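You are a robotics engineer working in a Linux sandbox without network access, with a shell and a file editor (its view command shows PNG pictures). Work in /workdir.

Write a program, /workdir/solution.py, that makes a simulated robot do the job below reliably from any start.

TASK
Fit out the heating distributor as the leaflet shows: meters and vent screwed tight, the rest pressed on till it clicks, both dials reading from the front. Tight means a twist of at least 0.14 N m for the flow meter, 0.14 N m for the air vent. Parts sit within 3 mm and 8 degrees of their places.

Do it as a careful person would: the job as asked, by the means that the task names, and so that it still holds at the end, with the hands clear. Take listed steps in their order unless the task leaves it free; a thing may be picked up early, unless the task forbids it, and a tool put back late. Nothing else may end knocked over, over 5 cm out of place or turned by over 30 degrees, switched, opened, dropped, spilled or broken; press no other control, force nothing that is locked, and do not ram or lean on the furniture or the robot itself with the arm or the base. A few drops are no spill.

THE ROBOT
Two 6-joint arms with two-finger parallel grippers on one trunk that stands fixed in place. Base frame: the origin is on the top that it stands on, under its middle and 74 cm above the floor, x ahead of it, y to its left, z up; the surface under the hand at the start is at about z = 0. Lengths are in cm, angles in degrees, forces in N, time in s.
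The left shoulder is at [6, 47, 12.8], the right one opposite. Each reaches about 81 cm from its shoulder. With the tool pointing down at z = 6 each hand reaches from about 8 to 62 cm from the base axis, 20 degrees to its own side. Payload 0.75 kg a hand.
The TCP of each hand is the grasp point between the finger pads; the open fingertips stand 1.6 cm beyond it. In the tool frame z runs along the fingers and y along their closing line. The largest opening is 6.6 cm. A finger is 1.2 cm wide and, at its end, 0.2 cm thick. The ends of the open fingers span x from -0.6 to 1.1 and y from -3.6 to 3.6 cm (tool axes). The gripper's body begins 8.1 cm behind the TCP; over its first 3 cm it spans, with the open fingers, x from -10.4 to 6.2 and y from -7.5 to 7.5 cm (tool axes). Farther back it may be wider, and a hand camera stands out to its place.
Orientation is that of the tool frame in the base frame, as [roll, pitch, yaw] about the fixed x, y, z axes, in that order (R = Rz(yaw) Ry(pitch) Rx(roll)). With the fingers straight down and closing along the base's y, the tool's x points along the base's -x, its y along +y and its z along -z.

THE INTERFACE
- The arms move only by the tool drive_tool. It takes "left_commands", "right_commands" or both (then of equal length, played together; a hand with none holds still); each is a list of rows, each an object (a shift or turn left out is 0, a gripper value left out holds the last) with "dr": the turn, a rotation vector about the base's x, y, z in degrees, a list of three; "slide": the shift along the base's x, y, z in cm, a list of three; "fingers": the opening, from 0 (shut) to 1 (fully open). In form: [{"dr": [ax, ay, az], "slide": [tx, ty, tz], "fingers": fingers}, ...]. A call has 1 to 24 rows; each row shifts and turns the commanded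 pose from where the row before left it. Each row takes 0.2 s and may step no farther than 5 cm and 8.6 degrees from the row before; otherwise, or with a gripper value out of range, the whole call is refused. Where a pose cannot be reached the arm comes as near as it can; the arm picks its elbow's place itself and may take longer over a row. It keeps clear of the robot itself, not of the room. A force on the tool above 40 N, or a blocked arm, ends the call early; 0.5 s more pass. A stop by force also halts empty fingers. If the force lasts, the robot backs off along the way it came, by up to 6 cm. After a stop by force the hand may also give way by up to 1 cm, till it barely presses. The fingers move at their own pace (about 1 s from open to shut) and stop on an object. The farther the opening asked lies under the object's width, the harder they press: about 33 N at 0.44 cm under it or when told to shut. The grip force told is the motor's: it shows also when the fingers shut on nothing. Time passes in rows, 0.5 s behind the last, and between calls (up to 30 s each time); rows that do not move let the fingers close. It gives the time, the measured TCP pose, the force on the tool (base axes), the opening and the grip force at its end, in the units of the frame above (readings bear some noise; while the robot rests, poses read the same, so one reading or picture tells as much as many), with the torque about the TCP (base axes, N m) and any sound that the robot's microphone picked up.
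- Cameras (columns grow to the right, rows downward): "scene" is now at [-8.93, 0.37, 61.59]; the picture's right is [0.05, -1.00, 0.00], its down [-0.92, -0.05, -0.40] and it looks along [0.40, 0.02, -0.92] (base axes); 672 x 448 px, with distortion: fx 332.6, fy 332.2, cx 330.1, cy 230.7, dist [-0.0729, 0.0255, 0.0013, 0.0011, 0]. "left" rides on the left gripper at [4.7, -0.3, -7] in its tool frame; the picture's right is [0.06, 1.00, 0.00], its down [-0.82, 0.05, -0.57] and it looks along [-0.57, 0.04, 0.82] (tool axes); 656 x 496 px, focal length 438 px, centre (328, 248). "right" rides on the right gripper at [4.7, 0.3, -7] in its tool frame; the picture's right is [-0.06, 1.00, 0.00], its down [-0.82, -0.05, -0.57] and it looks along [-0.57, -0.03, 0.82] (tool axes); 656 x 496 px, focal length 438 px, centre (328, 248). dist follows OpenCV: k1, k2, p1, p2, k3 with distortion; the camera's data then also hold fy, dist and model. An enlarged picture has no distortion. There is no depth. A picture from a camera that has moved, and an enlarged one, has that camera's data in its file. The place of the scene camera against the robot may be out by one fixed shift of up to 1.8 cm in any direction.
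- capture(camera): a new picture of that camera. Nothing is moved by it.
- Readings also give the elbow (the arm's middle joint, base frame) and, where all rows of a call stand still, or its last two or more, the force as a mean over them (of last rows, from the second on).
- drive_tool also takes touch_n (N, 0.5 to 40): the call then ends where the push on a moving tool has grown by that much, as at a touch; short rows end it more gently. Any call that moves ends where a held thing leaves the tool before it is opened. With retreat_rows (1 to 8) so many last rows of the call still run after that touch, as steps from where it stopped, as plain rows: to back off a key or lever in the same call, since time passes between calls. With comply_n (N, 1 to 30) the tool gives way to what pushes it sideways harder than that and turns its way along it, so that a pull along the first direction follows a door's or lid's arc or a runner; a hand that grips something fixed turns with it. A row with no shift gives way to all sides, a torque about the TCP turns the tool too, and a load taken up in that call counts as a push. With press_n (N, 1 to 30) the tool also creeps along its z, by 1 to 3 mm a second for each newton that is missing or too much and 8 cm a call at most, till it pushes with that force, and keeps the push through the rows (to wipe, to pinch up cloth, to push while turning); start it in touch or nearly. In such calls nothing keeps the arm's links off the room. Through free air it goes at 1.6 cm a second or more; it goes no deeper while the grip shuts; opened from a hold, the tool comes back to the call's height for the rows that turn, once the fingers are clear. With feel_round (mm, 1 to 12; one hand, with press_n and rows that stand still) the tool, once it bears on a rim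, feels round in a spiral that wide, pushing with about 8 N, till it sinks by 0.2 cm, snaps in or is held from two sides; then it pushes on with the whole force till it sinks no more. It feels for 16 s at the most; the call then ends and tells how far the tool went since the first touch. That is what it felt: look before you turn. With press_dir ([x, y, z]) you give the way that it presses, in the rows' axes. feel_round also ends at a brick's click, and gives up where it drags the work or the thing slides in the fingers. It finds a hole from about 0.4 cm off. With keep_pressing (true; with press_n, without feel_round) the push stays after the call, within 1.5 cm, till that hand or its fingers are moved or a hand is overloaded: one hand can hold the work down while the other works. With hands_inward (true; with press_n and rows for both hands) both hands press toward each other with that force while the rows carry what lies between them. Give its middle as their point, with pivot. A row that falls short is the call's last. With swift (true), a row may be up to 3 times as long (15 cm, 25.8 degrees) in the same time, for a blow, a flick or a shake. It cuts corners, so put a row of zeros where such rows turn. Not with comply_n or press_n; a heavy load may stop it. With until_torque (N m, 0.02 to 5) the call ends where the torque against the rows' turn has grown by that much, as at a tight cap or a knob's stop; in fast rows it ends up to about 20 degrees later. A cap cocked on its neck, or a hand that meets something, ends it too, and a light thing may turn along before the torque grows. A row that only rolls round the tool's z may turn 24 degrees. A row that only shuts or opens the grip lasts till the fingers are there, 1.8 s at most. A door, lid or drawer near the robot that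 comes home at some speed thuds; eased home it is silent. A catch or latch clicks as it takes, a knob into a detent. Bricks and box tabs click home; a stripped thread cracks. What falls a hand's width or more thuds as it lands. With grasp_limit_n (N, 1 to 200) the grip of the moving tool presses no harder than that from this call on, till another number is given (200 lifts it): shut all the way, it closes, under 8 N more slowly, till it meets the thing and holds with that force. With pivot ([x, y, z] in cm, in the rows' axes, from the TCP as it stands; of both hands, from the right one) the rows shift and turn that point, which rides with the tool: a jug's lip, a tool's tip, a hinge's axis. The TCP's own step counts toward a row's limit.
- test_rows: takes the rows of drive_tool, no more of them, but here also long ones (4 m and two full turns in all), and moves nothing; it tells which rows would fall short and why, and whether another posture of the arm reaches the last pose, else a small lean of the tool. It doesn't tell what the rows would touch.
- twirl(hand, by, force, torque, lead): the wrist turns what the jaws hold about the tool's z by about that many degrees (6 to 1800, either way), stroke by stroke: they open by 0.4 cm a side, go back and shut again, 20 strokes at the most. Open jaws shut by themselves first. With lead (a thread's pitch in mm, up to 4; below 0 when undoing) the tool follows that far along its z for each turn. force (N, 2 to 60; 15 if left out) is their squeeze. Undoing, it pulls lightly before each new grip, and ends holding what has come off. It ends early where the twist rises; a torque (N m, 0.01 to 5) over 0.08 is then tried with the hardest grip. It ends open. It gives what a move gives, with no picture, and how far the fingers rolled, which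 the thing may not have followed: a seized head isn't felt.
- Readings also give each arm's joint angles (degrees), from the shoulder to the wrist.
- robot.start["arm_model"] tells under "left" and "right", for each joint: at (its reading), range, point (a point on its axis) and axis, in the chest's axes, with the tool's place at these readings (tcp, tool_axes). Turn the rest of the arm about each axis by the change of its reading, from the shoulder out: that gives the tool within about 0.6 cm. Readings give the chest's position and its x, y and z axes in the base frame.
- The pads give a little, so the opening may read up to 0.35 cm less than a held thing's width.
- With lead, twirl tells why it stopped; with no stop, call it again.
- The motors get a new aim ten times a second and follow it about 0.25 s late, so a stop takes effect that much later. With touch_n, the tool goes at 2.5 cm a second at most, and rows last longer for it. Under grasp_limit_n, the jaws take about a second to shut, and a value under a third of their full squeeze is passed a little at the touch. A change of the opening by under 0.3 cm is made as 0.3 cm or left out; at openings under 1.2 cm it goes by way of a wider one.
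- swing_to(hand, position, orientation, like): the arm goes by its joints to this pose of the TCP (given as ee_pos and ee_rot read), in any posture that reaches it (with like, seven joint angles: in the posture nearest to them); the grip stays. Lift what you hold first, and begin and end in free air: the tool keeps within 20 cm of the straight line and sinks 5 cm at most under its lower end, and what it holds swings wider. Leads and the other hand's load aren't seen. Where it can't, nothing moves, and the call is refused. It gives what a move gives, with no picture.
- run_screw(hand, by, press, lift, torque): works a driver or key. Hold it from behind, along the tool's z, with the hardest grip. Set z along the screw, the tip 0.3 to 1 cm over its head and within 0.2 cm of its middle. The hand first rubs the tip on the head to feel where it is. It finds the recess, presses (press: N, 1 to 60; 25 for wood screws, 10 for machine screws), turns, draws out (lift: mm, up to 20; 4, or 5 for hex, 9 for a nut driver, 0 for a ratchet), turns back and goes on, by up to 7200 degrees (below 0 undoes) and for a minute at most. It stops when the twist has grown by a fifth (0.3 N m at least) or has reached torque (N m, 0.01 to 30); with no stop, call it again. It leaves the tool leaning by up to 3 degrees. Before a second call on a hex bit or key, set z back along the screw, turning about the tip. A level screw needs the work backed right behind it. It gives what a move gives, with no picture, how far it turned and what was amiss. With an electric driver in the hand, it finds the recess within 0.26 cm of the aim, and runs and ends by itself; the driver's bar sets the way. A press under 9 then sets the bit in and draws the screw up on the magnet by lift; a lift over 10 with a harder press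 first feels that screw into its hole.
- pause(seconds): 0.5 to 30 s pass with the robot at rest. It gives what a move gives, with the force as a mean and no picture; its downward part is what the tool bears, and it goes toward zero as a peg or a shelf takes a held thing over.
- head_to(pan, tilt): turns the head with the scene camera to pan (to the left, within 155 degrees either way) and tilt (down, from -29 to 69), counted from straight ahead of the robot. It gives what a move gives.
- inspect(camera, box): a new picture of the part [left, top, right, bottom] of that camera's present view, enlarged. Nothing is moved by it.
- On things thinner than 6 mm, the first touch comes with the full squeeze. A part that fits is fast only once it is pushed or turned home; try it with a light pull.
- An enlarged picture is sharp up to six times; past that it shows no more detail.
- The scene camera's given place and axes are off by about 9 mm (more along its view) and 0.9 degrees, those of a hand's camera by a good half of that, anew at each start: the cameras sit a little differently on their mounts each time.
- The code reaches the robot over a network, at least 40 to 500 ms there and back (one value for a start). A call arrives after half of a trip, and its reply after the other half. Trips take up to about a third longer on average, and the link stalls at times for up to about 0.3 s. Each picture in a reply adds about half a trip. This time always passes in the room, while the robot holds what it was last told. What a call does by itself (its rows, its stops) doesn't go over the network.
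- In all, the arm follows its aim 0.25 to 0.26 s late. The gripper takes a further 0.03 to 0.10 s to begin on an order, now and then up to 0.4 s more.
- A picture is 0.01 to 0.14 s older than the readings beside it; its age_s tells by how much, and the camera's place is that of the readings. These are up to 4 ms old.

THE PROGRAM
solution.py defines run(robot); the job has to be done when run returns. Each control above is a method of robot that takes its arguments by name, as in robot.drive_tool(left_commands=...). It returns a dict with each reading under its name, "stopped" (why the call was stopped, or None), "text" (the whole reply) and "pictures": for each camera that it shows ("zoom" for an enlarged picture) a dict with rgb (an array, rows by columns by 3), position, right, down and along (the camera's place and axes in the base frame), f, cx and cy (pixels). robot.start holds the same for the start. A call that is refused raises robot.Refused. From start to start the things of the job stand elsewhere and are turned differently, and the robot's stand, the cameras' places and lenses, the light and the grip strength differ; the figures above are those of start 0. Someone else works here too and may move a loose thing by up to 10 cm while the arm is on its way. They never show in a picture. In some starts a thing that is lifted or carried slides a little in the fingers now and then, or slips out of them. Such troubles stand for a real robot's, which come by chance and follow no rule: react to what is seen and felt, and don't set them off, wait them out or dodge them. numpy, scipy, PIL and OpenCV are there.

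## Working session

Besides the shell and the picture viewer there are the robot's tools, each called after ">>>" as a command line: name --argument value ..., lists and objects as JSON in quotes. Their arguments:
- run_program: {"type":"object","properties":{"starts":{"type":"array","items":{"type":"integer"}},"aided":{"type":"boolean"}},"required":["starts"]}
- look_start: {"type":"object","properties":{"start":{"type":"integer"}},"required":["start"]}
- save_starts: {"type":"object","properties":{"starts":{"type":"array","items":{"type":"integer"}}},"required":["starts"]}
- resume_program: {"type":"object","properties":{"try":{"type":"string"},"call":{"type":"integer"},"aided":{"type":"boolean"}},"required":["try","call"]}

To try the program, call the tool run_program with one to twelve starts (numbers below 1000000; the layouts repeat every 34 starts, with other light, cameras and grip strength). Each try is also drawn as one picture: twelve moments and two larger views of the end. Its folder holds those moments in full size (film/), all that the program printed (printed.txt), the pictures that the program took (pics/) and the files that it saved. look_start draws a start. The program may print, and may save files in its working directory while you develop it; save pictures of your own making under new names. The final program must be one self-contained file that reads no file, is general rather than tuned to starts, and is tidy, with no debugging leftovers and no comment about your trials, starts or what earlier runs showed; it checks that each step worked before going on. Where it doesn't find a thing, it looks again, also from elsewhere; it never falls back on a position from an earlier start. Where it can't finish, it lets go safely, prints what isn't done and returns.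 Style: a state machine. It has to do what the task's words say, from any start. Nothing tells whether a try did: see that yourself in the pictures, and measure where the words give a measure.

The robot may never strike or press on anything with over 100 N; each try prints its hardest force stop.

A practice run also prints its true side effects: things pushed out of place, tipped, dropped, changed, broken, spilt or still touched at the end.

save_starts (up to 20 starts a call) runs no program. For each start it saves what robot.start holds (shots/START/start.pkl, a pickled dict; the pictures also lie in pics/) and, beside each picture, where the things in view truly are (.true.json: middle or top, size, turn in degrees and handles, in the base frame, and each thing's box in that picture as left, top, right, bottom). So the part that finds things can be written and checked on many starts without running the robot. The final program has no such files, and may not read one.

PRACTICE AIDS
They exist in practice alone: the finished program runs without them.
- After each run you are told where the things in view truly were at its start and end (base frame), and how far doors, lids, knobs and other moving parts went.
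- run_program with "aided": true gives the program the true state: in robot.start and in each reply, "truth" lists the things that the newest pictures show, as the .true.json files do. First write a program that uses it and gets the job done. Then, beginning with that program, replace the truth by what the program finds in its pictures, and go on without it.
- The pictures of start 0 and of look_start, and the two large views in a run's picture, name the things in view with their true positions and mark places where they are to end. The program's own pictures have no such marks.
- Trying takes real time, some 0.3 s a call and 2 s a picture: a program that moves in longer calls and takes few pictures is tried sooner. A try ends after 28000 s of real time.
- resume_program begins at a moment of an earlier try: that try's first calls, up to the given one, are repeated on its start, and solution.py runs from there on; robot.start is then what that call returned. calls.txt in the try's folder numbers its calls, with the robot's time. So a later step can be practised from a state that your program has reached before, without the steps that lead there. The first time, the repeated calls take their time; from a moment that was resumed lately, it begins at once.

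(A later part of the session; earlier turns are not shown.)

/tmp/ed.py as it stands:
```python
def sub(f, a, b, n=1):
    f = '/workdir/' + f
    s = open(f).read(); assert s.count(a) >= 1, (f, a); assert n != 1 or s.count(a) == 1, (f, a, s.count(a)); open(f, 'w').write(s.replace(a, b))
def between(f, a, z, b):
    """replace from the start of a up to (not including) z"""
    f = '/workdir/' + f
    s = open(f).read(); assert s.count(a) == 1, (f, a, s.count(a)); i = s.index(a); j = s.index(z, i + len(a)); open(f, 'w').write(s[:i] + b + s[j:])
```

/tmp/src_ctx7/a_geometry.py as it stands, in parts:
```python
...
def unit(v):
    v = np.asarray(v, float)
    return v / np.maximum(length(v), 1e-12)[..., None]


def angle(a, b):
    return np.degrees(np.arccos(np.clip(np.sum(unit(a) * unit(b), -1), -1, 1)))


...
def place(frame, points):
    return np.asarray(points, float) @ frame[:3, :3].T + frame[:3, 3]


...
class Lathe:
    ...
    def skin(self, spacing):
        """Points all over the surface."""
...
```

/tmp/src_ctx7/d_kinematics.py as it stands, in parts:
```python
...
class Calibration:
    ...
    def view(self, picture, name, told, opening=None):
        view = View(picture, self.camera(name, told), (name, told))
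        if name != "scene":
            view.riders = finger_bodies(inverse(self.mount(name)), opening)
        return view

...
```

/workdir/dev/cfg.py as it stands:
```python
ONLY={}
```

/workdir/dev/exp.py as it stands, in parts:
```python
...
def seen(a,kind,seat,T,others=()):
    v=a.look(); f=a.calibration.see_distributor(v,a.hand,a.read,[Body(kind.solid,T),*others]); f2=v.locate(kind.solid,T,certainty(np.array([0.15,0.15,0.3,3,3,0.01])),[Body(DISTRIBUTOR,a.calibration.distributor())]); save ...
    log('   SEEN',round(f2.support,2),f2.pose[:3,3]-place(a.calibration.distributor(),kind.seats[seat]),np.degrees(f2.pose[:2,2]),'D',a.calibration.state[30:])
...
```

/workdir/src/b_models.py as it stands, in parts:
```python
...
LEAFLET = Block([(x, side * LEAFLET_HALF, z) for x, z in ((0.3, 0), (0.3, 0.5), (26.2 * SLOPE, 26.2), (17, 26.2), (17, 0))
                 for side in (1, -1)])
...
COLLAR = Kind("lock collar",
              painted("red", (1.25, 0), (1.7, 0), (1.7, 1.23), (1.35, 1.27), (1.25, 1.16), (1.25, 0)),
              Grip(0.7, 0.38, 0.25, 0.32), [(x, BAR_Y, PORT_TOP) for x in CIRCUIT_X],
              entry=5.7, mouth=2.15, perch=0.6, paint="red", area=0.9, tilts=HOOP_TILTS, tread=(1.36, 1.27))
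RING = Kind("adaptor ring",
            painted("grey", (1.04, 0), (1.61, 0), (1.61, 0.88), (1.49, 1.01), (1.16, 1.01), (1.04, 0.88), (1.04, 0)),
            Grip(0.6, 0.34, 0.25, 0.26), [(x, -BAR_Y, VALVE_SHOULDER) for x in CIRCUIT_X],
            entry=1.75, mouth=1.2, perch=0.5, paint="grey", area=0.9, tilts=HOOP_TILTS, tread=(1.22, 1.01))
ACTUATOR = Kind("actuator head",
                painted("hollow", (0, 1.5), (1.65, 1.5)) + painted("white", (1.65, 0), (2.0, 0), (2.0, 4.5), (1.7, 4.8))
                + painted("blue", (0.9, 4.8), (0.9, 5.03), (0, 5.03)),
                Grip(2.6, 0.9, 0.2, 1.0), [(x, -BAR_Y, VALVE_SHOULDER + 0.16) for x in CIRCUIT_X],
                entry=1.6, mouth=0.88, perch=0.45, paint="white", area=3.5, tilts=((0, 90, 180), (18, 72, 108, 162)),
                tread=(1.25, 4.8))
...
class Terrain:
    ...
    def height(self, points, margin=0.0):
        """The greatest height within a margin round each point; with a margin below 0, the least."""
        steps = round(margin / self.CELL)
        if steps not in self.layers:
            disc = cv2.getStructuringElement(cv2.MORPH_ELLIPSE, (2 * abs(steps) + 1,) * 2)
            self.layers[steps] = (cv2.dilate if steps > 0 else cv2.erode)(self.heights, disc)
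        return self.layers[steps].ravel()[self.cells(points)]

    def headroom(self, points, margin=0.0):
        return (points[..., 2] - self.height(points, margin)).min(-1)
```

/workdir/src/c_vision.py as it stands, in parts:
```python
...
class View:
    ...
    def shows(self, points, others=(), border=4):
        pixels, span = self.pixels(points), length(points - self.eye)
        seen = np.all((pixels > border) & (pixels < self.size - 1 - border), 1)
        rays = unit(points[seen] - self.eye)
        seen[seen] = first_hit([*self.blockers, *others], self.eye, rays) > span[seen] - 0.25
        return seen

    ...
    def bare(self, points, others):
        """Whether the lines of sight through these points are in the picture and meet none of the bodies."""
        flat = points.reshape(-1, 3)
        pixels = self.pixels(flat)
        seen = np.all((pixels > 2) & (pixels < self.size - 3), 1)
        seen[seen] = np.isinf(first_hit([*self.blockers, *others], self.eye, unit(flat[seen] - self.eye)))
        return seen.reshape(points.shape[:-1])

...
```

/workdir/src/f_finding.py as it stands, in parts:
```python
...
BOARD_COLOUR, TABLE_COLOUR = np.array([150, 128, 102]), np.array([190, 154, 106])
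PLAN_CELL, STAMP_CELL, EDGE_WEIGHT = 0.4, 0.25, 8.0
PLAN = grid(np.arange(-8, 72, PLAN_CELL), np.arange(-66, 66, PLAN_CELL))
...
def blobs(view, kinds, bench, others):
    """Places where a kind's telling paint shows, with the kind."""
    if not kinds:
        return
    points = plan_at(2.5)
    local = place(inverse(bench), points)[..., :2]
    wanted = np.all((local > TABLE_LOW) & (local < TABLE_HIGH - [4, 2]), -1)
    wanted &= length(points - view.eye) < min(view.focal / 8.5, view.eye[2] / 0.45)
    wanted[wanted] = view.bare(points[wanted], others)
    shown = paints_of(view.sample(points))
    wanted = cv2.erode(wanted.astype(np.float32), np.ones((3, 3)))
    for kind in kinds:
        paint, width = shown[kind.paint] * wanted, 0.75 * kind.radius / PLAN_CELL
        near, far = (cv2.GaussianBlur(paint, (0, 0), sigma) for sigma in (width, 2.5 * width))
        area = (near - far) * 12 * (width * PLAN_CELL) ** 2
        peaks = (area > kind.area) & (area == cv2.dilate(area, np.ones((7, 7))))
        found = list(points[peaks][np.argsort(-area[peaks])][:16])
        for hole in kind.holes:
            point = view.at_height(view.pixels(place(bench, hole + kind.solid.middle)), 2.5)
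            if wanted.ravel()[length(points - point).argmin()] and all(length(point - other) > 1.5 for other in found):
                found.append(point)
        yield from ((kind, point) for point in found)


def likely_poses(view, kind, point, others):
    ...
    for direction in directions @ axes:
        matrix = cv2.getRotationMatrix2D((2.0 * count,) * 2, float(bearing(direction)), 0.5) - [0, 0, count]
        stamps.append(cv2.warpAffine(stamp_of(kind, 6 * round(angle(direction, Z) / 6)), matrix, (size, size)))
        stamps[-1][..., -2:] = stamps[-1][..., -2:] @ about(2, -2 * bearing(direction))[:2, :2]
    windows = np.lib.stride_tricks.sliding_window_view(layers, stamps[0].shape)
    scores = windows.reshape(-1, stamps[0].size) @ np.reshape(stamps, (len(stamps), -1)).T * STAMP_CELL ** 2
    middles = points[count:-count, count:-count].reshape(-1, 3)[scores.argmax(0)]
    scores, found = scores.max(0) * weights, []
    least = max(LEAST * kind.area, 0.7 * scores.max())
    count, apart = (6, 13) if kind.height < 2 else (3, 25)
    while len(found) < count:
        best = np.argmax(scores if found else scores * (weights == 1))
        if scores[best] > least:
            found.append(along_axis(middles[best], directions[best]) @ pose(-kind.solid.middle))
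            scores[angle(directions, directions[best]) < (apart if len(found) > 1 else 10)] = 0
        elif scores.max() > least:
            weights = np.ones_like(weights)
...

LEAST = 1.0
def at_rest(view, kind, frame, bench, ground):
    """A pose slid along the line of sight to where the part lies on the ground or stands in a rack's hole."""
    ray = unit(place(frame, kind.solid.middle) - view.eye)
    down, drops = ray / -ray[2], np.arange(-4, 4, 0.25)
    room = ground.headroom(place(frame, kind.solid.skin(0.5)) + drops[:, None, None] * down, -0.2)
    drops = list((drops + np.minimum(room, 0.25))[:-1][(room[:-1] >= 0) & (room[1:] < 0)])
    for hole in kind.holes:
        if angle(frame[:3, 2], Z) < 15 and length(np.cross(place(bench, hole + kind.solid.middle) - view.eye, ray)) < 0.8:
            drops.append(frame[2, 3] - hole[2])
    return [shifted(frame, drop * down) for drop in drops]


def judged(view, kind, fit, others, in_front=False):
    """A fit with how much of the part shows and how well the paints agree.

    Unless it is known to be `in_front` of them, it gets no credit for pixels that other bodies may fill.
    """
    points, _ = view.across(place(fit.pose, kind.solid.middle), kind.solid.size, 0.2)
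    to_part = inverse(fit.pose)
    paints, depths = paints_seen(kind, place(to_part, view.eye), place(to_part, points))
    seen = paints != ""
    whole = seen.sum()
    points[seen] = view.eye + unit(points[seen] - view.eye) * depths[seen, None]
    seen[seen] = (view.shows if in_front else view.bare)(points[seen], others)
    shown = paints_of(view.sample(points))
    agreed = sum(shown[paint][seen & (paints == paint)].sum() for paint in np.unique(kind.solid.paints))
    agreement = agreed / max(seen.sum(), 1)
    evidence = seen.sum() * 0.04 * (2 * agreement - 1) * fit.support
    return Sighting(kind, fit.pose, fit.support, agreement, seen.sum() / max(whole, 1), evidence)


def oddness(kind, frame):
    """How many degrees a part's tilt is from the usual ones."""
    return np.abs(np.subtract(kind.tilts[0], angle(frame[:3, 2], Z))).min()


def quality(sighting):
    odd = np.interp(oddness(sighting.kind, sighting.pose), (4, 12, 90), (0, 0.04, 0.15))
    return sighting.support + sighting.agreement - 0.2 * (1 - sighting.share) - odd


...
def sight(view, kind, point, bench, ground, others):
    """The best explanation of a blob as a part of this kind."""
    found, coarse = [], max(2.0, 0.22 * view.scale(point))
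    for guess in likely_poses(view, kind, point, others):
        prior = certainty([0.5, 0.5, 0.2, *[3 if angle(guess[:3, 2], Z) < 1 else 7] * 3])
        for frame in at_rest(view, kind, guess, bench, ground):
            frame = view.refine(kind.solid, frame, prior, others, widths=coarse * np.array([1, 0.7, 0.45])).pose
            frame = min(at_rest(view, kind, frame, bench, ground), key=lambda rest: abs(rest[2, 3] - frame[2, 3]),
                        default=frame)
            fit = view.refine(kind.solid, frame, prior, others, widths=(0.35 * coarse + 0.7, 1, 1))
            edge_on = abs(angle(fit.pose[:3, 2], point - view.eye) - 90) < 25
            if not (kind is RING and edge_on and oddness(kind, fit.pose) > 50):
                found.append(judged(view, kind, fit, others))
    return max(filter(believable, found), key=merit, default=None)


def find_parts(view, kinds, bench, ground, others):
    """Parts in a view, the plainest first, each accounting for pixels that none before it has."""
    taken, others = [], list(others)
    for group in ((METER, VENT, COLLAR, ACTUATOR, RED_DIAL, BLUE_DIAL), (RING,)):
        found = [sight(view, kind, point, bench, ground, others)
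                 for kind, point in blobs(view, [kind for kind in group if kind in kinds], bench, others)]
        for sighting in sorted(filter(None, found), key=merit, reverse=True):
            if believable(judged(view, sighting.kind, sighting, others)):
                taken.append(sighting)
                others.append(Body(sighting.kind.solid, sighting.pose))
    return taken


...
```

```bash
cd /workdir && cat src/d_*.py src/e_*.py dev/hook.py
```

```text
# ---------------------------------------------------------------- kinematics
# Joints: waist, shoulder, elbow, forearm roll, wrist pitch, wrist roll.

HANDS = ("left", "right")
SHOULDER = {"left": np.array([6, 47, 12.8]), "right": np.array([6, -47, 12.8])}
UPPER_ARM, FOREARM, HAND_LENGTH, UPPER_ARM_BEND = 30.585, 30.0, 19.97, 11.227
WRIST_REACH = 60.05
JOINT_LOW = np.array([-170, -98, 22, -165, 8, -168])
JOINT_HIGH = np.array([170, 66, 172, 165, 121, 168])
POINTING_DOWN = about(1, 180)


def links(hand, joints):
    """The poses of elbow, wrist and tool, for one set of joint angles or many."""
    q = np.moveaxis(np.asarray(joints, float), -1, 0)
    elbow = pose(SHOULDER[hand]) @ about(2, q[0]) @ about(1, q[1] + UPPER_ARM_BEND) @ pose(Z * UPPER_ARM)
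    wrist = elbow @ about(1, q[2] - 90 - UPPER_ARM_BEND) @ pose(X * FOREARM) @ about(0, q[3])
    return elbow, wrist, wrist @ about(1, q[4] + 90) @ about(2, q[5]) @ pose(Z * HAND_LENGTH)


def tool_at(hand, joints):
    return links(hand, joints)[2]


def joints_for(hand, tool):
    """The elbow-up joint angles for tool poses; out of reach, the elbow comes out straight."""
    wrist = tool[..., :3, 3] - HAND_LENGTH * tool[..., :3, 2] - SHOULDER[hand]
    span = length(wrist)
    rise = np.arccos(np.clip((UPPER_ARM ** 2 + span ** 2 - FOREARM ** 2) / (2 * UPPER_ARM * span), -1, 1))
    fold = np.arccos(np.clip((span ** 2 - UPPER_ARM ** 2 - FOREARM ** 2) / (2 * UPPER_ARM * FOREARM), -1, 1))
    waist = bearing(wrist)
    shoulder = angle(wrist, Z) - np.degrees(rise) - UPPER_ARM_BEND
    elbow = np.degrees(fold) + UPPER_ARM_BEND
    rest = np.swapaxes(about(2, waist) @ about(1, shoulder + elbow), -1, -2) @ tool
    roll = np.degrees(np.arctan2(rest[..., 1, 2], rest[..., 0, 2]))
    pitch = np.degrees(np.arccos(np.clip(rest[..., 2, 2], -1, 1)))
    spin = np.degrees(np.arctan2(rest[..., 2, 1], -rest[..., 2, 0]))
    return np.stack([waist, shoulder, elbow, roll, pitch, spin], -1)


def joint_margins(joints):
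    return np.minimum(joints - JOINT_LOW, JOINT_HIGH - joints)


def within_reach(hand, tool):
    """A tool pose, leaned outward about its TCP if the wrist can't get there otherwise."""
    out = tool[:3, 3] - SHOULDER[hand]
    widest = (out @ out + HAND_LENGTH ** 2 - WRIST_REACH ** 2) / (2 * length(out) * HAND_LENGTH)
    excess = angle(tool[:3, 2], out) - np.degrees(np.arccos(np.clip(widest, -1, 1)))
    return nudged(tool, np.r_[0, 0, 0, unit(np.cross(tool[:3, 2], out)) * max(excess, 0)])


def joints_toward(hand, tool):
    """Joint angles for a tool pose, or for one near it that the arm can take up."""
    return np.clip(joints_for(hand, within_reach(hand, tool)), JOINT_LOW, JOINT_HIGH)


def straight(hand, start, goal):
    """Joint angles that lead the tool along a straight line."""
    twist = twist_to(start, goal)
    count = int(max(length(twist[:3]) / 2, length(twist[3:]) / 7)) + 1
    return [joints_toward(hand, nudged(start, twist * (k + 1) / count)) for k in range(count)]


def jacobian(hand, joints):
    """The tool's twist per degree of each joint."""
    tools = tool_at(hand, joints + np.vstack([np.zeros(6), np.eye(6) * 0.01]))
    return np.array([twist_to(tools[0], tool) for tool in tools[1:]]).T / 0.01


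def read_pose(reply, hand):
    axes = Rotation.from_euler("xyz", reply[hand + "_ee_rot"], degrees=True).as_matrix()
    return pose(reply[hand + "_ee_pos"], axes)


def camera_pose(picture):
    u, _, vt = np.linalg.svd(np.array([picture["right"], picture["down"], picture["along"]]).T)
    return pose(picture["position"], u @ vt)


# --------------------------------------------------------------- calibration

class Calibration:
    """A Kalman filter over what is unknown at a start, fed by pictures of known shapes.

    Its state holds each arm's joint offsets and camera mount error, the scene camera's
    error, and the x, y and yaw of the distributor and of the bench.
    """

    OFFSETS = {"left": slice(0, 6), "right": slice(6, 12)}
    MOUNT = {"left": slice(12, 18), "right": slice(18, 24), "scene": slice(24, 30)}
    SITE = {DISTRIBUTOR: slice(30, 33), BENCH: slice(33, 36)}
    NOISE = {DISTRIBUTOR: np.diag(np.square([0.02, 0.02, 0.03, 0.07, 0.07, 0.07])),
             BENCH: np.diag(np.square([0.1, 0.1, 0.15, 0.3, 0.3, 0.2]))}

    def __init__(self, start):
        joints, mount = [0.7, 0.7, 0.8, 2.2, 2.2, 2.5], [0.5] * 3 + [0.35] * 3
        self.state = np.zeros(36)
        self.spread = np.diag(np.square(joints * 2 + mount * 2 + [1.2] * 3 + [0.7] * 3 + [2.0] * 6))
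        self.nominal = {hand: inverse(read_pose(start, hand)) @ camera_pose(start["pictures"][hand])
                        for hand in HANDS}

    def offsets(self, hand):
        return self.state[self.OFFSETS[hand]]

    def mount(self, hand, state=None):
        return nudged(self.nominal[hand], (self.state if state is None else state)[self.MOUNT[hand]])

    def camera(self, name, told, state=None):
        """A camera's true pose from its arm's read joints or, for the scene camera, its told pose."""
        state = self.state if state is None else state
        if name == "scene":
            return told @ nudged(np.eye(4), state[self.MOUNT[name]])
        return tool_at(name, told + state[self.OFFSETS[name]]) @ self.mount(name, state)

    def site(self, solid, state=None):
        x, y, yaw = (self.state if state is None else state)[self.SITE[solid]]
        return pose((x, y, 0)) @ about(2, yaw)

    def set_site(self, solid, frame, doubt):
        index = self.SITE[solid]
        self.state[index] = *frame[:2, 3], bearing(frame[:3, 0])
        self.spread[index] = self.spread[:, index] = 0
        self.loosen(solid, doubt)

    def loosen(self, solid, doubt):
        """Allows for a solid having shifted by about this much."""
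        self.spread[self.SITE[solid], self.SITE[solid]] += np.diag(np.square([doubt, doubt, 2 * doubt]))

    def slopes(self, predict, state):
        base = predict(state)
        turns = np.array([predict(state + step) for step in np.eye(len(state)) * 1e-4])
        spin = Rotation.from_matrix(turns[:, :3, :3] @ base[:3, :3].T).as_rotvec(degrees=True)
        return base, np.c_[turns[:, :3, 3] - base[:3, 3], spin].T / 1e-4

    def observe(self, view, solid, predict, noise, others=(), least=0.55, start=None):
        """Fits a solid whose apparent pose depends on the state, and learns from the fit."""
        expected, slopes = self.slopes(predict, self.state)
        prior = np.linalg.inv(4 * (slopes @ self.spread @ slopes.T + noise))
        fit = view.locate(solid, expected, prior, others, start)
        if fit.count < 45 or fit.support < least + 0.1 * (fit.count < 100):
            return None
        noise = noise + np.linalg.inv(fit.information + 1e-3 * np.eye(6))
        state = self.state
        for _ in range(3):
            surprise = twist_to(expected, fit.pose) + slopes @ (state - self.state)
            weight = np.linalg.inv(slopes @ self.spread @ slopes.T + noise)
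            gain = self.spread @ slopes.T @ weight
            state, shrink = self.state + gain @ surprise, gain @ slopes
            if np.abs(gain @ surprise).max() < 0.2:
                break
            expected, slopes = self.slopes(predict, state)
        if surprise @ weight @ surprise > (200 if fit.support > 0.68 and fit.count > 500 else 40):
            return None
        self.state, self.spread = state, self.spread - shrink @ self.spread
        self.spread = (self.spread + self.spread.T) / 2
        return fit

    def see(self, view, solid, others=()):
        """Learns from the distributor or the bench in a view, and gives its pose as that view has it."""
        camera = view.camera
        to_origin = lever(self.site(solid)[:3, 3] - view.at_height(view.centre, PORT_TOP))
        fit = self.observe(view, solid,
                           lambda state: camera @ inverse(self.camera(*view.source, state)) @ self.site(solid, state),
                           to_origin @ self.NOISE[solid] @ to_origin.T, others)
        view.camera = self.camera(*view.source)
        return fit and fit._replace(pose=view.camera @ inverse(camera) @ fit.pose)

    def view(self, picture, name, told, opening=None):
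        view = View(picture, self.camera(name, told), (name, told))
        if name != "scene":
            view.riders = finger_bodies(inverse(self.mount(name)), opening)
        return view

    def see_fingers(self, picture, hand):
        """Learns the camera's place on the hand from the edges of the dark, open fingers."""
        view = View(picture, self.mount(hand))
        points, tangents = OPEN_FINGER_EDGES.points[::9], OPEN_FINGER_EDGES.tangents[::9]
        pixels, normals, _ = view.outline(np.eye(4), points, tangents)
        normals *= np.where(view.bare(view.eye + view.rays(pixels + 40 * normals), finger_bodies(np.eye(4), FULL_OPENING)),
                            1, -1)[:, None]
        slopes = np.dstack(np.gradient(cv2.GaussianBlur(view.tone.mean(2), (0, 0), 4), axis=(1, 0)))
        slopes = np.pad(slopes / (length(slopes)[..., None] + 0.03), ((1, 1), (1, 1), (0, 0)))
        shifts = np.array(list(itertools.product(np.arange(-2.1, 2.11, 0.12), repeat=3)))
        pixels = np.clip(view.pixels(points + shifts[:, None]) + 1.5, 0, view.size + 1).astype(int)
        best = shifts[np.sum(slopes[pixels[..., 1], pixels[..., 0]] * normals, (1, 2)).argmax()]
        start = view.refine(OPEN_FINGER_EDGES, pose(best), certainty([0.3] * 6), widths=(8, 6, 4, 2)).pose
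        return self.observe(view, OPEN_FINGER_EDGES, lambda state: view.camera @ inverse(self.mount(hand, state)),
                            np.diag(np.square([0.02, 0.02, 0.04, 0.2, 0.2, 0.2])), least=0.8, start=start)


# ------------------------------------------------------------------- the arm

STIFFNESS = np.radians([43, 265, 227, 10.4, 37, 10.4]) * 100    # N cm per degree of each joint
HAND_WEIGHT = 6.5
ROW_SHIFT, ROW_TURN, CALL_ROWS = 4.0, 8.3, 24


class Mishap(Exception):
    """A step didn't go as it should."""


class Overload(Mishap):
    """The robot stopped a move because of the force on the tool."""


def joint_loads(hand, joints, force, point):
    """The torque in N cm that each joint needs for the tool to put a force on a point."""
    slopes = jacobian(hand, joints)
    return np.degrees(slopes[:3].T @ force) + slopes[3:].T @ np.cross(point - tool_at(hand, joints)[:3, 3], force)


def lag(hand, joints, ways):
    """By how much the command leads each joint when that last moved this way (-1 to 1)."""
    elbow, wrist, tool = links(hand, joints)
    out, hand_middle = about(2, joints[0])[:3, 0], wrist[:3, 3] * 0.55 + tool[:3, 3] * 0.45
    masses = ((0.8, SHOULDER[hand] * 0.3 + elbow[:3, 3] * 0.7), (0.75, (elbow + wrist)[:3, 3] / 2), (0.7, hand_middle))
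    load = sum(0.0981 * mass * (centre - SHOULDER[hand]) @ out for mass, centre in masses)
    sag = wrist[:3, :2].T @ np.cross(hand_middle - wrist[:3, 3], HAND_WEIGHT * Z) / STIFFNESS[3:5]
    middle = np.array([0, -0.17 * load, -0.43, *sag, 0])
    return middle + ways * np.array([0.13, 0.52 + 0.097 * load, 0.42, 0.15, 0.21, 0.14])


class Arm:
    """Moves one arm in true joint angles, allowing for its offsets, sag and friction."""

    def __init__(self, robot, hand, calibration):
        self.robot, self.hand, self.calibration = robot, hand, calibration
        self.clicks = 0     # things heard to snap on, less things heard to pop off
        self.note(robot.start)
        self.command = tool_at(hand, self.read + lag(hand, self.read, np.zeros(6)))

    def note(self, reply):
        self.read = joints_for(self.hand, read_pose(reply, self.hand))
        self.opening, self.torque = reply[self.hand + "_width"], np.array(reply[self.hand + "_torque"])
        self.listen(reply)

    def listen(self, reply):
        heard = str(reply.get("heard"))
        self.clicks += heard.count("snap") - heard.count("pop")

    @property
    def clicked(self):
        return self.clicks > 0

    @property
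    def joints(self):
        return self.read + self.calibration.offsets(self.hand)

    @property
    def tool(self):
        return tool_at(self.hand, self.joints)

    def drive(self, commands, opening=None, then=(), **options):
        """Leads the command through these poses; `then` are further rows."""
        commands = list(commands)
        while commands:
            rows, command = [], self.command
            while commands and len(rows) < CALL_ROWS - len(then):
                twist = twist_to(command, commands[0])
                count = int(max(length(twist[:3]) / ROW_SHIFT, length(twist[3:]) / ROW_TURN)) + 1
                rows.append({"slide": (twist[:3] / count).tolist(), "dr": (twist[3:] / count).tolist()})
                command = commands.pop(0) if count == 1 else nudged(command, twist / count)
            if opening is not None:
                rows[0]["fingers"] = min(opening / FULL_OPENING, 1.0)
            rows += [] if commands else then
            reply = self.robot.drive_tool(**{self.hand + "_commands": rows}, **options)
            self.note(reply)
            reset = reply["stopped"] or "commanded pose is now" in reply["text"]
            self.command = tool_at(self.hand, self.read) if reset else command
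            if reply["stopped"]:
                raise (Overload if "force" in reply["stopped"] else Mishap)(reply["stopped"])

    def follow(self, path, opening=None, pace=1.0, free=True):
        """Runs through true joint angles. In `free` air it learns from where the arm comes to rest."""
        path = np.vstack([self.joints, path]) - self.calibration.offsets(self.hand)
        commands = []
        for a, b in zip(path, path[1:]):
            ways = np.clip((b - a) / 0.08, -1, 1)
            trail = tool_at(self.hand, np.linspace(a, b, 5))
            twists = np.array([twist_to(p, q) for p, q in zip(trail, trail[1:])])
            count = max(length(twists[:, :3]).sum() / ROW_SHIFT, length(twists[:, 3:]).sum() / ROW_TURN) / pace
            stops = np.linspace(a, b, int(1.1 * count) + 2)[1:]
            commands += [tool_at(self.hand, stop + lag(self.hand, stop, ways)) for stop in stops]
        self.drive(commands, opening)
        if free:
            gain = np.interp(np.ptp(path, axis=0).max(), (2, 12), (0.4, 0.8)) * (np.abs(path[-1] - path[-2]) > 0.12)
            error = np.clip(self.read - path[-1], -2, 2)
            self.command = tool_at(self.hand, joints_for(self.hand, self.command) + gain * error)

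    def glide(self, *goals, **options):
        """Moves the tool along straight lines through true poses."""
        legs = zip((self.tool, *goals), goals)
        self.follow([joints for start, goal in legs for joints in straight(self.hand, start, goal)], **options)

    def miss(self, goal, upright=1.0):
        """How far the tool is from a pose, a degree counting as a millimetre and height by a factor."""
        twist = twist_to(self.tool, within_reach(self.hand, goal))
        return max(length(twist[:3] * [1, 1, upright]), length(twist[3:]) / 10)

    def settle(self, goal, tolerance, tries=3, upright=1.0):
        for _ in range(tries):
            if self.miss(goal, upright) > tolerance:
                self.glide(goal)

    def push(self, goal, force, point):
        """Holds the tool at a pose while it puts a force on a point, winding the joints up to match."""
        joints = joints_for(self.hand, goal) - self.calibration.offsets(self.hand)
        wind = joint_loads(self.hand, joints, force, point) / STIFFNESS
        self.drive([tool_at(self.hand, joints + wind + lag(self.hand, joints, np.clip(wind / 0.2, -1, 1)))])

    def fingers(self, opening, **options):
        """Opens or shuts the hand, with the arm slack where it stands."""
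        slack = tool_at(self.hand, self.read + lag(self.hand, self.read, np.zeros(6)))
        self.drive([slack], then=[{"fingers": min(opening / FULL_OPENING, 1.0)}], **options)

    def look(self):
        reply = self.robot.capture(camera=self.hand)
        self.listen(reply)
        return self.calibration.view(reply["pictures"][self.hand], self.hand, self.read, self.opening)




# ======== dev hook
import os, sys, time, traceback, resource
np.set_printoptions(precision=2, suppress=True, linewidth=200)
LOG = open('log.txt', 'w')
def log(*a): print(*a, file=LOG, flush=True)
class Spy:
    def __init__(s, r): s.r = r; s.start = r.start; s.Refused = r.Refused; s.n = 0; s.t = 0; s.truth = r.start.get('truth'); s.last = r.start; s.said = ''
    def __getattr__(s, name):
        def call(**k):
            x = getattr(s.r, name)(**k); s.n += 1; s.t = x.get('time_s', s.t); s.truth = x.get('truth', s.truth)
            if 'left_width' in x: s.last = x
            extra = [l for l in x['text'].split('\n') if l.strip() and not l.startswith(('left_', 'right_', 'time_s', 'chest', 'head pan', 'stops so far', 'left joints', 'right joints'))]
            extra = [l for l in extra if 'joints allow a turn' not in l]
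            if extra and (name == 'drive_tool' or x.get('heard')): log('  #%d' % s.n, name, '|'.join(extra)[:300])
            return x
        return call
J = [None]
def rel_truth(kind, p):
    R = J[0].robot
    if not R.truth: return ''
    D = [t for t in R.truth if t['name'] == 'heating distributor'][0]; G = J[0].calibration.site(DISTRIBUTOR) @ inverse(pose([*D['centre'][:2], 0]) @ about(2, D['yaw']))
    L = [t for t in R.truth if t['name'] == kind.name and length(place(G, t['centre']) - p) < 2]
    return ' TRUE %s tilt %s yaw %s z %s' % (place(G, L[0]['centre']) - p, L[0]['tilt'], L[0]['yaw'], L[0]['foot_top_z']) if L else ''
def draw(v, solid, T, img, col, others=()):
    P, _ = v.open_edges(solid, T, others)
    for u in v.pixels(place(T, P))[::2]: cv2.circle(img, (int(u[0] * 16), int(u[1] * 16)), 10, col, -1, cv2.LINE_AA, 4)
def snap(view, tag):
    W = J[0].world; img = np.clip(view.rgb / max(1, view.gain[1]) if view.source[0] == 'scene' else view.rgb, 0, 255).astype(np.uint8)
    if view.source[0] == 'scene':
        for p in W.parts: draw(view, p.kind.solid, W.pose_of(p), img, (0, 255, 0))
    else:
        p = J[0].part
        if p: draw(view, p.kind.solid, W.pose_of(p), img, (0, 255, 0), W.occluders([p]))
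    cv2.putText(img, '%d %s' % (J[0].robot.n, tag), (5, 22), 0, 0.7, (255, 255, 0), 2); cv2.imwrite('v%04d.jpg' % J[0].robot.n, img[..., ::-1], [cv2.IMWRITE_JPEG_QUALITY, 80])
def wrap_(cls, name, after=None, before=None):
    f = getattr(cls, name)
    @functools.wraps(f)
    def g(self, *a, **k):
        c = before(self, *a, **k) if before else None
        r = f(self, *a, **k)
        if after: after(self, r, c, *a, **k)
        return r
    setattr(cls, name, g)
def head(name):
    def b(j, *a):
        p = j.part; s = j.stance
        log('%s #%d t%.0f cpu%.0f' % (name.upper(), j.robot.n, j.robot.t, time.process_time()), j.task and (j.task[0].name, j.task[1]), j.arm.hand, 'sb%.1f' % j.setbacks[j.task],
            *(['at', j.world.middle_of(p), 'tilt %.0f' % angle(j.world.pose_of(p)[:3, 2], Z), 'cost %.1f' % s.cost, s.hand, 'slant %.0f' % angle(s.tool[:3, 2], -Z), 'open %.1f' % s.opening, 'elbow %.0f' % joints_for(s.hand, s.tool)[2]] if p and s and s.tool is not None and p in j.world.parts and name in ('approach', 'pick', 'perch', 'set_down', 'press_on_top') else []))
    return b
for n in 'draw_off get_bearings choose search approach lost pick carry put_away set_down perch press turn screw face recover finish inspect_work press_on_top nudge try_pull'.split():
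    if hasattr(Job, n): wrap_(Job, n, before=head(n))
LAST = [None]
_judged = judged
def judged(*a, **k):
    LAST[0] = r = _judged(*a, **k); return r
def sq(s): return 'sup %.2f agr %.2f shr %.2f' % (s.support, s.agreement, s.share) if s else '-'
def a_spot(W, r, c, view, part, *a, **k):
    if part is J[0].part:
        f = W.pose_of(part); log('   spot #%d' % J[0].robot.n, r, sq(LAST[0]), 'moved', W.middle_of(part) - c[0], '%.0f' % angle(f[:3, 2], c[1]), 'tilt %.0f' % angle(f[:3, 2], Z), *(['seat', part.pose[:3, 3] - part.kind.seats[part.seat]] if part.seat is not None else []), rel_truth(part.kind, W.middle_of(part))); snap(view, 'spot %s' % r)
wrap_(World, 'spot', a_spot, lambda W, view, part, *a, **k: (W.middle_of(part), W.pose_of(part)[:3, 2]))
def a_prep(W, r, c, view):
    d = twist_to(c, W.distributor)
    if r and (length(d[:3]) > 0.15 or r.support < 0.6): log('   D', '%.2f' % r.support, r.count, d)
    if not r and length(J[0].arm.tool[:3, 3] - W.distributor[:3, 3]) < 22 and J[0].arm.tool[2, 3] > 10: log('   D none')
wrap_(World, 'prepare', a_prep, lambda W, view: W.distributor)
def a_surv(W, r, c, view, kinds=KINDS, **k):
    if view.source[0] == 'scene' or len(W.parts) != c: log('   survey', view.source[0], [len(W.loose(k)) for k in ALL], 'missing', [W.missing(k) for k in ALL]); snap(view, 'survey')
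wrap_(World, 'survey', a_surv, lambda W, *a, **k: len(W.parts))
def a_hold(j, r, c, view, slack):
    a, b = inverse(c), inverse(j.grasp); m = j.part.kind.grip.height * Z
    log('   hold #%d' % j.robot.n, r, sq(LAST[0]), 'moved', place(b, m) - place(a, m), 'turn %.1f' % angle(a[:3, 2], b[:3, 2]), 'grip', place(b, m), 'w %.2f' % j.arm.opening, rel_truth(j.part.kind, j.world.middle_of(j.part))); snap(view, 'hold %s' % r)
wrap_(Job, 'check_hold', a_hold, lambda j, *a: j.grasp)
def armstate(a):
    r = J[0].robot.last; return 'F %s T %s w %.2f/%.0f' % (r[a.hand + '_force'], r[a.hand + '_torque'], a.opening, r[a.hand + '_gripper_force'])
def seatstate(j):
    T = inverse(j.plan.seat) @ j.arm.tool @ inverse(j.grasp); return 'rel %s %s' % (T[:3, 3], np.degrees(T[:2, 2]))
wrap_(Arm, 'glide', lambda a, r, c, *g, **k: k.get('free') is False and log('   down #%d' % J[0].robot.n, twist_to(g[-1], a.tool)[:3], seatstate(J[0]) if J[0].grasp is not None and length(J[0].offset()) < 4 else '', armstate(a)))
wrap_(Arm, 'push', lambda a, r, c, goal, force, point: log('   push', force[2], seatstate(J[0]) if J[0].grasp is not None else twist_to(goal, a.tool), armstate(a)))
wrap_(Arm, 'fingers', lambda a, r, c, o, **k: o == 0 and log('   shut #%d' % J[0].robot.n, 'tool moved', twist_to(c, a.tool)[:3], armstate(a)), lambda a, *x, **k: a.tool)
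wrap_(Arm, 'settle', lambda a, r, c, goal, tol, *x, **k: tol < 0.5 and log('   settle', J[0].robot.n - c, twist_to(a.tool, goal)[:3]), lambda *x, **k: J[0].robot.n)
wrap_(Job, 'sweep', lambda j, r, c, frame, grasp, start, end, *a, **k: j.grasp is not None and log('   sweep %.0f>%.0f' % (start, end), 'turned %.0f' % j.part.turned, 'off', twist_to(frame @ about(2, end) @ grasp, j.arm.tool)[:3], armstate(j.arm)))
wrap_(Job, 'misturn', lambda j, r, c, view: (log('   misturn', r), snap(view, 'misturn %s' % r)))
wrap_(Job, 'after', before=lambda j, state, m: log('MISHAP #%d' % j.robot.n, state.__name__, m))
LAGS = []
wrap_(Arm, 'follow', lambda a, r, c, path, *x, **k: k.get('free', True) and LAGS.append((a.hand, path[-1], a.joints, c)), lambda a, *x, **k: a.joints)
ALL = KINDS
def run(robot):
    import pickle, glob
    cfg = {}; exec(open('/workdir/dev/cfg.py').read(), globals(), cfg)
    start = next((int(f.split('/')[-2]) for f in glob.glob('/workdir/shots/*/start.pkl') if cfg['ONLY'].get(int(f.split('/')[-2])) and pickle.load(open(f, 'rb'))['pictures']['scene']['f'] == robot.start['pictures']['scene']['f']), None)
    J[0] = job = Job(Spy(robot))
    if start is not None:
        keep = cfg['ONLY'][start]
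        for k in ALL:
            for i in range(len(k.seats)):
                if k not in keep and (k, i) not in keep: job.setbacks[k, i] = 99
    try: job.run()
    except Exception: log(traceback.format_exc()); print('CRASH', traceback.format_exc()[-400:])
    log('END #%d t%.0f cpu%.0f mem%d' % (job.robot.n, job.robot.t, time.process_time(), resource.getrusage(resource.RUSAGE_SELF).ru_maxrss / 1024), job.calibration.state)
    pickle.dump(LAGS, open('lags.pkl', 'wb'))
```

```bash
cd /workdir/dev && cat ed.py bench.py ev.py w22.py errs.py; ls; cat ../L ../S
```

```text
def sub(f, a, b, n=1):
    f = '/workdir/' + f
    s = open(f).read(); assert s.count(a) >= 1, (f, a); assert n != 1 or s.count(a) == 1, (f, a, s.count(a)); open(f, 'w').write(s.replace(a, b))
def between(f, a, z, b):
    """replace from the start of a up to (not including) z"""
    f = '/workdir/' + f
    s = open(f).read(); assert s.count(a) == 1, (f, a, s.count(a)); i = s.index(a); j = s.index(z, i + len(a)); open(f, 'w').write(s[:i] + b + s[j:])
from w22 import *
import os
from multiprocessing import Pool
BYNAME={k.name:k for k in KINDS}
SETS=[(14,s) for s in STARTS]+[(22,s) for s in (0,1,4,5,8,10,12)]+[(23,s) for s in (35,38,42,44,46,41,45,47,48,50)]
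def get(run,s):
    if run==14:
        d,cal,v,hv=quick(s); W=World(cal); W.learn_sites(v); W.find_leaflet(v); views=[v]+hv
        truth=json.load(open('/workdir/shots/%d/pics/000_scene.true.json'%s))['things']
    else:
        W,views,truth=load22(s,run); W.parts.clear()
        if run==23: views=views[:1]+views[9:]
    D=truth[0]; G=W.distributor@inverse(pose([*D['centre'][:2],0])@about(2,D['yaw']))
    lab=[(BYNAME[t['name']],np.array(t['centre'],float),t['tilt']) for t in truth[1:]]
    if os.path.exists('labels.pkl'): lab+=[(BYNAME[n],p,t) for n,p,t in pickle.load(open('labels.pkl','rb')).get(s%34,[])]
    return W,views,lab,G
def detect(W,v):
    return find_parts(v,KINDS,W.bench,W.ground,W.bodies())
def job(a):
    run,s,which=a; W,views,lab,G=get(run,s); out=[]
    for i,v in enumerate(views):
        if which=='scene' and i: break
        t=time.time(); f=detect(W,v); out.append((run,s,i,time.time()-t,[(x.kind.name,x.pose,x.support,x.agreement,x.share,quality(x)) for x in f]))
    return out
if __name__=='__main__':
    which=sys.argv[1]
    with Pool(2) as p: R=sum(p.map(job,[(r,s,which if r==23 else 'scene') for r,s in SETS],1),[])
    pickle.dump(R,open('/tmp/bench_%s.pkl'%which,'wb')); print(len(R),np.mean([r[3] for r in R if r[2]==0]),np.mean([r[3] for r in R]))
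from bench import *
def visible(W,v,lab,G,l):
    p=place(G,l[1]); r=l[0].radius*0.8
    pts,_=v.across(p,r,r/2); pts=pts.reshape(-1,3); pts=pts+unit(v.eye-pts)*r
    oth=W.occluders()+[Body(b,np.eye(4)) for b in STANDS]
    return v.shows(pts,oth,12).mean()>0.85 and length(p-v.eye)<min(v.focal/8.5,v.eye[2]/0.45)-3
def evaluate(which,show=True):
    R=pickle.load(open('/tmp/bench_%s.pkl'%which,'rb')); FN=[];FP=[];n=Counter(); seen={}
    for run,s in SETS:
        W,views,lab,G=get(run,s)
        for r in R:
            if r[:2]!=(run,s): continue
            v=views[r[2]]; typ='S' if r[2]==0 else 'H'; det=[(BYNAME[d[0]],place(d[1],BYNAME[d[0]].solid.middle),d) for d in r[4]]
            for j,l in enumerate(lab):
                hit=[d for d in det if d[0] is l[0] and length(d[1]-place(G,l[1]))<1.5]
                if run==23: seen[s,j,l[0].name,tuple(l[1].round())]=seen.get((s,j,l[0].name,tuple(l[1].round())),0)+bool(hit)
                if hit:
                    n[typ,'tp']+=1; t=angle(hit[0][2][1][:3,2],Z); dt=abs(t-l[2]) if l[0] not in HOOPS else abs(min(t,180-t)-min(l[2],180-l[2]))
                    n[typ,'tilt']+=dt>12
                elif visible(W,v,lab,G,l): n[typ,'fn']+=1; FN.append((run,s,r[2],l[0].name,place(G,l[1]),l[2]))
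            for d in det:
                if not any(l[0] is d[0] and length(d[1]-place(G,l[1]))<1.5 for l in lab): n[typ,'fp']+=1; FP.append((run,s,r[2],d[0].name,d[1],d[2]))
    print(sorted(n.items())); print('FN',Counter((f[3],f[2]==0) for f in FN)); print('FP',Counter((f[3],f[2]==0) for f in FP)); print('rare',[(k[0],k[2][:8],*map(int,k[3][:2]),c) for k,c in seen.items() if c<2] if which=='all' else '')
    pickle.dump((FN,FP),open('/tmp/errs.pkl','wb'))
if __name__=='__main__': evaluate(sys.argv[1])
from ds import *
import pickle
def load22(s, run=22):
    d=pickle.load(open('/workdir/runs/%03d_start%d/world.pkl'%(run,s),'rb')); w=d['world']
    cal=Calibration.__new__(Calibration); cal.state=w['state'].copy(); cal.spread=w['spread'].copy(); cal.nominal=w['nominal']
    W=World(cal); W.leaflet=w['leaflet']; W.distributor=w['distributor']; W.bench=w['bench']
    W.ground=Terrain([Body(b,W.bench) for b in BENCH.blocks])
    for n,p,t,seat,home in w['parts']: W.parts.append(Part([k for k in KINDS if k.name==n][0],p,t,seat,home))
    views=[cal.view(*v) for v in d['views']]
    for v in views: balance(v,W.bench,W.bodies())
    W.find_leaflet(views[0])
    return W,views,json.load(open('/workdir/shots/%d/pics/000_scene.true.json'%(s%34)))['things']
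def draw(v, solid, T, img, col, others=()):
    P, _ = v.open_edges(solid, T, others)
    for u in v.pixels(place(T, P))[::2]: cv2.circle(img, (int(u[0] * 16), int(u[1] * 16)), 10, col, -1, cv2.LINE_AA, 4)
def crop(v,p,r,scale=3,W=None):
    img=np.clip(v.rgb/v.gain,0,255).astype(np.uint8).copy()
    if W:
        for q in W.parts: draw(v,q.kind.solid,W.pose_of(q),img,(0,255,0))
    c=v.pixels(np.array(p,float)); h=int(r*v.scale(np.array(p,float)))
    out=cv2.getRectSubPix(img,(2*h,2*h),(float(c[0]),float(c[1])))
    return cv2.resize(out,(int(2*r*scale*10),)*2,interpolation=cv2.INTER_CUBIC)[...,::-1].copy()
if __name__=='__main__':
    ims=[]
    for s in (0,1,4,5,8,10,12):
        W,views,truth=load22(s)
        a=[t for t in truth if t['name']=='actuator head'][0]
        print(s,[len(W.loose(k)) for k in KINDS],a['centre'],a['tilt'],a['yaw'],'leaflet',W.leaflet[:2,3].round(1),bearing(W.leaflet[:3,0]).round(1),'bench',W.bench[:2,3].round(1),bearing(W.bench[:3,0]).round(1), 'a1 in leaflet',place(inverse(W.leaflet),a['centre']).round(1))
        im=crop(views[0],a['centre'],9,2,W); cv2.putText(im,str(s),(5,22),0,0.8,(0,255,255),2); ims.append(im)
    ims.append(0*ims[0]); cv2.imwrite('/tmp/m.png',np.vstack([np.hstack(ims[:4]),np.hstack(ims[4:])]))
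from bench import *
FN,FP=pickle.load(open('/tmp/errs.pkl','rb')); L=FN if sys.argv[1]=='fn' else FP
flt=sys.argv[2] if len(sys.argv)>2 else 'True'
L=[f for f in L if eval(flt,dict(run=f[0],s=f[1],i=f[2],name=f[3],f=f))]; L=L[::max(1,-(-len(L)//40))]; ims=[]; cache={}
for f in L:
    if f[:2] not in cache: cache={f[:2]:get(*f[:2])}
    W,views,lab,G=cache[f[:2]]; W.parts=[Part(BYNAME[f[3]],f[5][1])] if sys.argv[1]=='fp' else []
    im=crop(views[f[2]],f[4],4.5,2,W); cv2.putText(im,'%d/%d %s'%(f[1],f[2],f[3].split()[-1][:4]),(3,14),0,0.5,(0,255,255),1)
    if sys.argv[1]=='fp': cv2.putText(im,'%.2f %.2f %.2f'%f[5][2:5],(3,174),0,0.5,(0,255,255),1)
    ims.append(im)
ims+=[0*ims[0]]*(-len(ims)%8); cv2.imwrite('/tmp/m.png',np.vstack([np.hstack(ims[k:k+8]) for k in range(0,len(ims),8)]))
base.py
bench.py
cal.py
cal2.py
cals.pkl
cals2.pkl
calsets.pkl
cfg.py
collect1.py
collect2.py
collect3.py
collect4.py
cols.pkl
colstat.py
distfit.pkl
ds.py
ed.py
errs.py
ev.py
exp.py
faces.pkl
fitbench.py
fitbench2.py
fitdist.py
fitfing.py
fitleaf.py
fitparts.py
fitparts2.py
fric.pkl
fric.py
fric2.py
hook.py
labels.pkl
lib.py
log.txt
mklab.py
t_cal.py
t_det.py
t_det2.py
t_plan.py
tight.py
trk.py
w22.py
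x1.py
x2.py
x3.py
x4.py
x5.py
x6.py
x7.py
#!/bin/bash
# L run start [from_call to_call]
f=/workdir/runs/$(printf %03d $1)_start$2/log.txt
sed -E "s/(left|right) joints allow a turn[^]]*\]\|?//; /drive_tool $/d; s/ +/ /g; s/\[ /[/g; s/ \]/]/g; s/: the force on the tool passed its limit//; s/\(the readings are.*//" $f | awk -v a=${3:-0} -v b=${4:-99999} '{ if (match($0,/#[0-9]+/)) n=substr($0,RSTART+1,RLENGTH-1)+0; if (n>=a && n<=b) print }' | cut -c1-${W:-200}
#!/bin/bash
# S run start [from to]: states and events only
W=${W:-130} /workdir/L $@ | grep -E "^[A-Z]|heard|stopped|False|survey" | grep -vE "^(CHOOSE|TURN|PICK)" | sed -E "s/ cpu[0-9]+//; s/ open [0-9.]+//"
```

```bash
cd /workdir/dev && cat ds.py | head -30 && cat > /tmp/e1.py <<'EOF'
from ed import *
F='src/f_finding.py'
sub(F,"PLAN_CELL, STAMP_CELL, EDGE_WEIGHT = 0.4, 0.25, 8.0","PLAN_CELL, STAMP_CELL, EDGE_WEIGHT = 0.4, 0.25, 4.5")
sub(F,"max(LEAST * kind.area,","max(kind.area,")
between(F,"LEAST = 1.0\n","    for hole in kind.holes:\n        if angle(frame",'''def at_rest(view, kind, frame, bench, ground):
    """A pose slid along the line of sight to where the part lies on the ground or stands in a rack's hole."""
    ray = unit(place(frame, kind.solid.middle) - view.eye)
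    down, steps, drops = ray / -ray[2], np.arange(-4, 4, 0.25), []
    for margin in (-0.2, -0.8):
        room = ground.headroom(place(frame, kind.solid.skin(0.5)) + steps[:, None, None] * down, margin)
        landings = (steps + np.minimum(room, 0.25))[:-1][(room[:-1] >= 0) & (room[1:] < 0)]
        drops += [drop for drop in landings if all(abs(drop - other) > 0.4 for other in drops)]
''')
sub(F,'''    seen[seen] = (view.shows if in_front else view.bare)(points[seen], others)
''','''    seen[seen] = view.shows(points[seen], others)
    if not in_front:
        seen[seen] = view.bare(points[seen], [body for body in others if body.solid is not LEAFLET])
''')
sub(F,"(RING,)):","(RING, COLLAR, ACTUATOR)):")
EOF
python3 /tmp/e1.py 2>&1 || (cp /tmp/e1.py . && python3 e1.py); rm -f e1.py; git -C /workdir status 2>/dev/null | head -3
```

```text
from lib import *
STARTS=[0,2,3,4,6,7,9,11,13,14,15,16]
def load(s):
    d=pickle.load(open(f'/workdir/runs/014_start{s}/data.pkl','rb')); d['start']=pickle.load(open(f'/workdir/shots/{s}/start.pkl','rb')); return d
def fixed(cal):
    B=cal.site(BENCH); D=cal.site(DISTRIBUTOR)
    return [Body(DISTRIBUTOR,D),*(Body(b,D) for b in DISTRIBUTOR_FEET),*(Body(b,np.eye(4)) for b in STANDS)]
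def calibrated(s,bench=True):
    d=load(s); cal=Calibration(d['start']); sup=[]
    for h,i in zip(HANDS,(0,7)): f=cal.see_fingers(d['hand'][i],h); sup.append('F%d'%(f.support*100 if f else 0))
    v=cal.view(mosaic(d['plain'],d['scene']),'scene',camera_pose(d['plain']))
    balance(v,pose([32,0,0]),[])
    B,sb=find_site(v,BENCH_MARKS,np.arange(-30,31,1.5)); cal.set_site(BENCH,B,2); balance(v,B,[])
    D,sd=find_site(v,DISTRIBUTOR_MARKS,np.arange(0,360,3)); cal.set_site(DISTRIBUTOR,D,2); sup.append('%.2f %.2f'%(sb,sd))
    mk=lambda p:cal.view(p,p['hand'],p['read'],p['w'])
    for w in [v]+d['hand']+[v]:
        w=w if w is v else mk(w); w.camera=cal.camera(*w.source)
        f=cal.see(w,DISTRIBUTOR); g=(bench or w is v) and cal.see(w,BENCH,[Body(DISTRIBUTOR,cal.site(DISTRIBUTOR))]); sup.append('%d/%d'%(f.support*100 if f else 0,g.support*100 if g else 0))
    return d,cal,v,[mk(p) for p in d['hand']],' '.join(sup)
def quick(s):
    import os
    f=f'/tmp/cal{s}.pkl'
    if not os.path.exists(f):
        d,cal,v,hv,sup=calibrated(s); pickle.dump((cal.state,cal.spread),open(f,'wb'))
    d=load(s); cal=Calibration(d['start']); cal.state,cal.spread=pickle.load(open(f,'rb'))
    v=cal.view(mosaic(d['plain'],d['scene']),'scene',camera_pose(d['plain'])); hv=[cal.view(p,p['hand'],p['read'],p['w']) for p in d['hand']]
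    for w in [v]+hv: balance(w,cal.site(BENCH),fixed(cal))
    cal.leaf,sc=find_site(v,LEAFLET_MARKS,cal.state[35]+np.arange(-3,3.1,1)); cal.ls=(round(sc,2),place(inverse(cal.site(BENCH)),cal.leaf[:3,3])[:2])
    return d,cal,v,hv
def u8(v): v.rgb=np.clip(v.rgb/max(1,v.gain[1]),0,255).astype(np.uint8); return v
```

```bash
cd /workdir/dev && cat > e1.py <<'EOF'
from ed import *
F='src/f_finding.py'
sub(F,"- 0.2 * (1 - sighting.share) - odd","- 0.5 * (1 - sighting.share) - odd")
sub(F,'''            if not (kind is RING and edge_on and oddness(kind, fit.pose) > 50):
''','''            level = np.ptp(ground.height(place(fit.pose, kind.solid.skin(0.5)), 0.4)) < 0.1
            if level and oddness(kind, fit.pose) > 12:
                fit = fit._replace(support=0.85 * fit.support)
            if not (kind is RING and edge_on and oddness(kind, fit.pose) > 50):
''')
EOF
python3 e1.py; cat lib.py | head -12; time python3 bench.py all && python3 ev.py all
```

```text
import sys,glob,pickle,time,json
sys.path.insert(0,'/workdir')
for _f in sorted(glob.glob('/workdir/src/*.py')): exec(compile(open(_f).read(),_f,'exec'))
from mont import mont
np.set_printoptions(precision=2,suppress=True,linewidth=170)
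def draw(v,solid,T,others=(),img=None,scale=1,col=(0,255,0)):
    P,_=v.open_edges(solid,T,others); uv=v.pixels(place(T,P))
    if img is None: img=cv2.resize(v.rgb,None,fx=scale,fy=scale,interpolation=cv2.INTER_CUBIC)
    for u in (uv+0.5)*scale-0.5: cv2.circle(img,(int(u[0]*16),int(u[1]*16)),12,col,-1,cv2.LINE_AA,4)
    return img
def oldview(cal,pic):
    if pic['cam']=='scene': told=camera_pose(pic); return View(pic,cal.camera('scene',told)),told
229 6.316408658849782 2.1894387022376582
[(('H', 'fn'), 22), (('H', 'fp'), 20), (('H', 'tilt'), np.int64(3)), (('H', 'tp'), 793), (('S', 'fn'), 4), (('S', 'fp'), 23), (('S', 'tilt'), np.int64(4)), (('S', 'tp'), 539)]
FN Counter({('adaptor ring', False): 11, ('flow meter', False): 7, ('actuator head', False): 3, ('adaptor ring', True): 2, ('blue dial', True): 1, ('red dial', True): 1, ('lock collar', False): 1})
FP Counter({('adaptor ring', True): 19, ('adaptor ring', False): 7, ('lock collar', False): 4, ('air vent', False): 4, ('flow meter', False): 3, ('air vent', True): 2, ('blue dial', True): 1, ('red dial', True): 1, ('red dial', False): 1, ('blue dial', False): 1})
rare [(38, 'adaptor ', 4, 29, 1), (46, 'actuator', 12, -32, 1)]
real	4m20.773s
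user	8m35.977s
sys	0m1.668s
```

```bash
cd /workdir/dev && python3 errs.py fp
```

```text
(no output)
```

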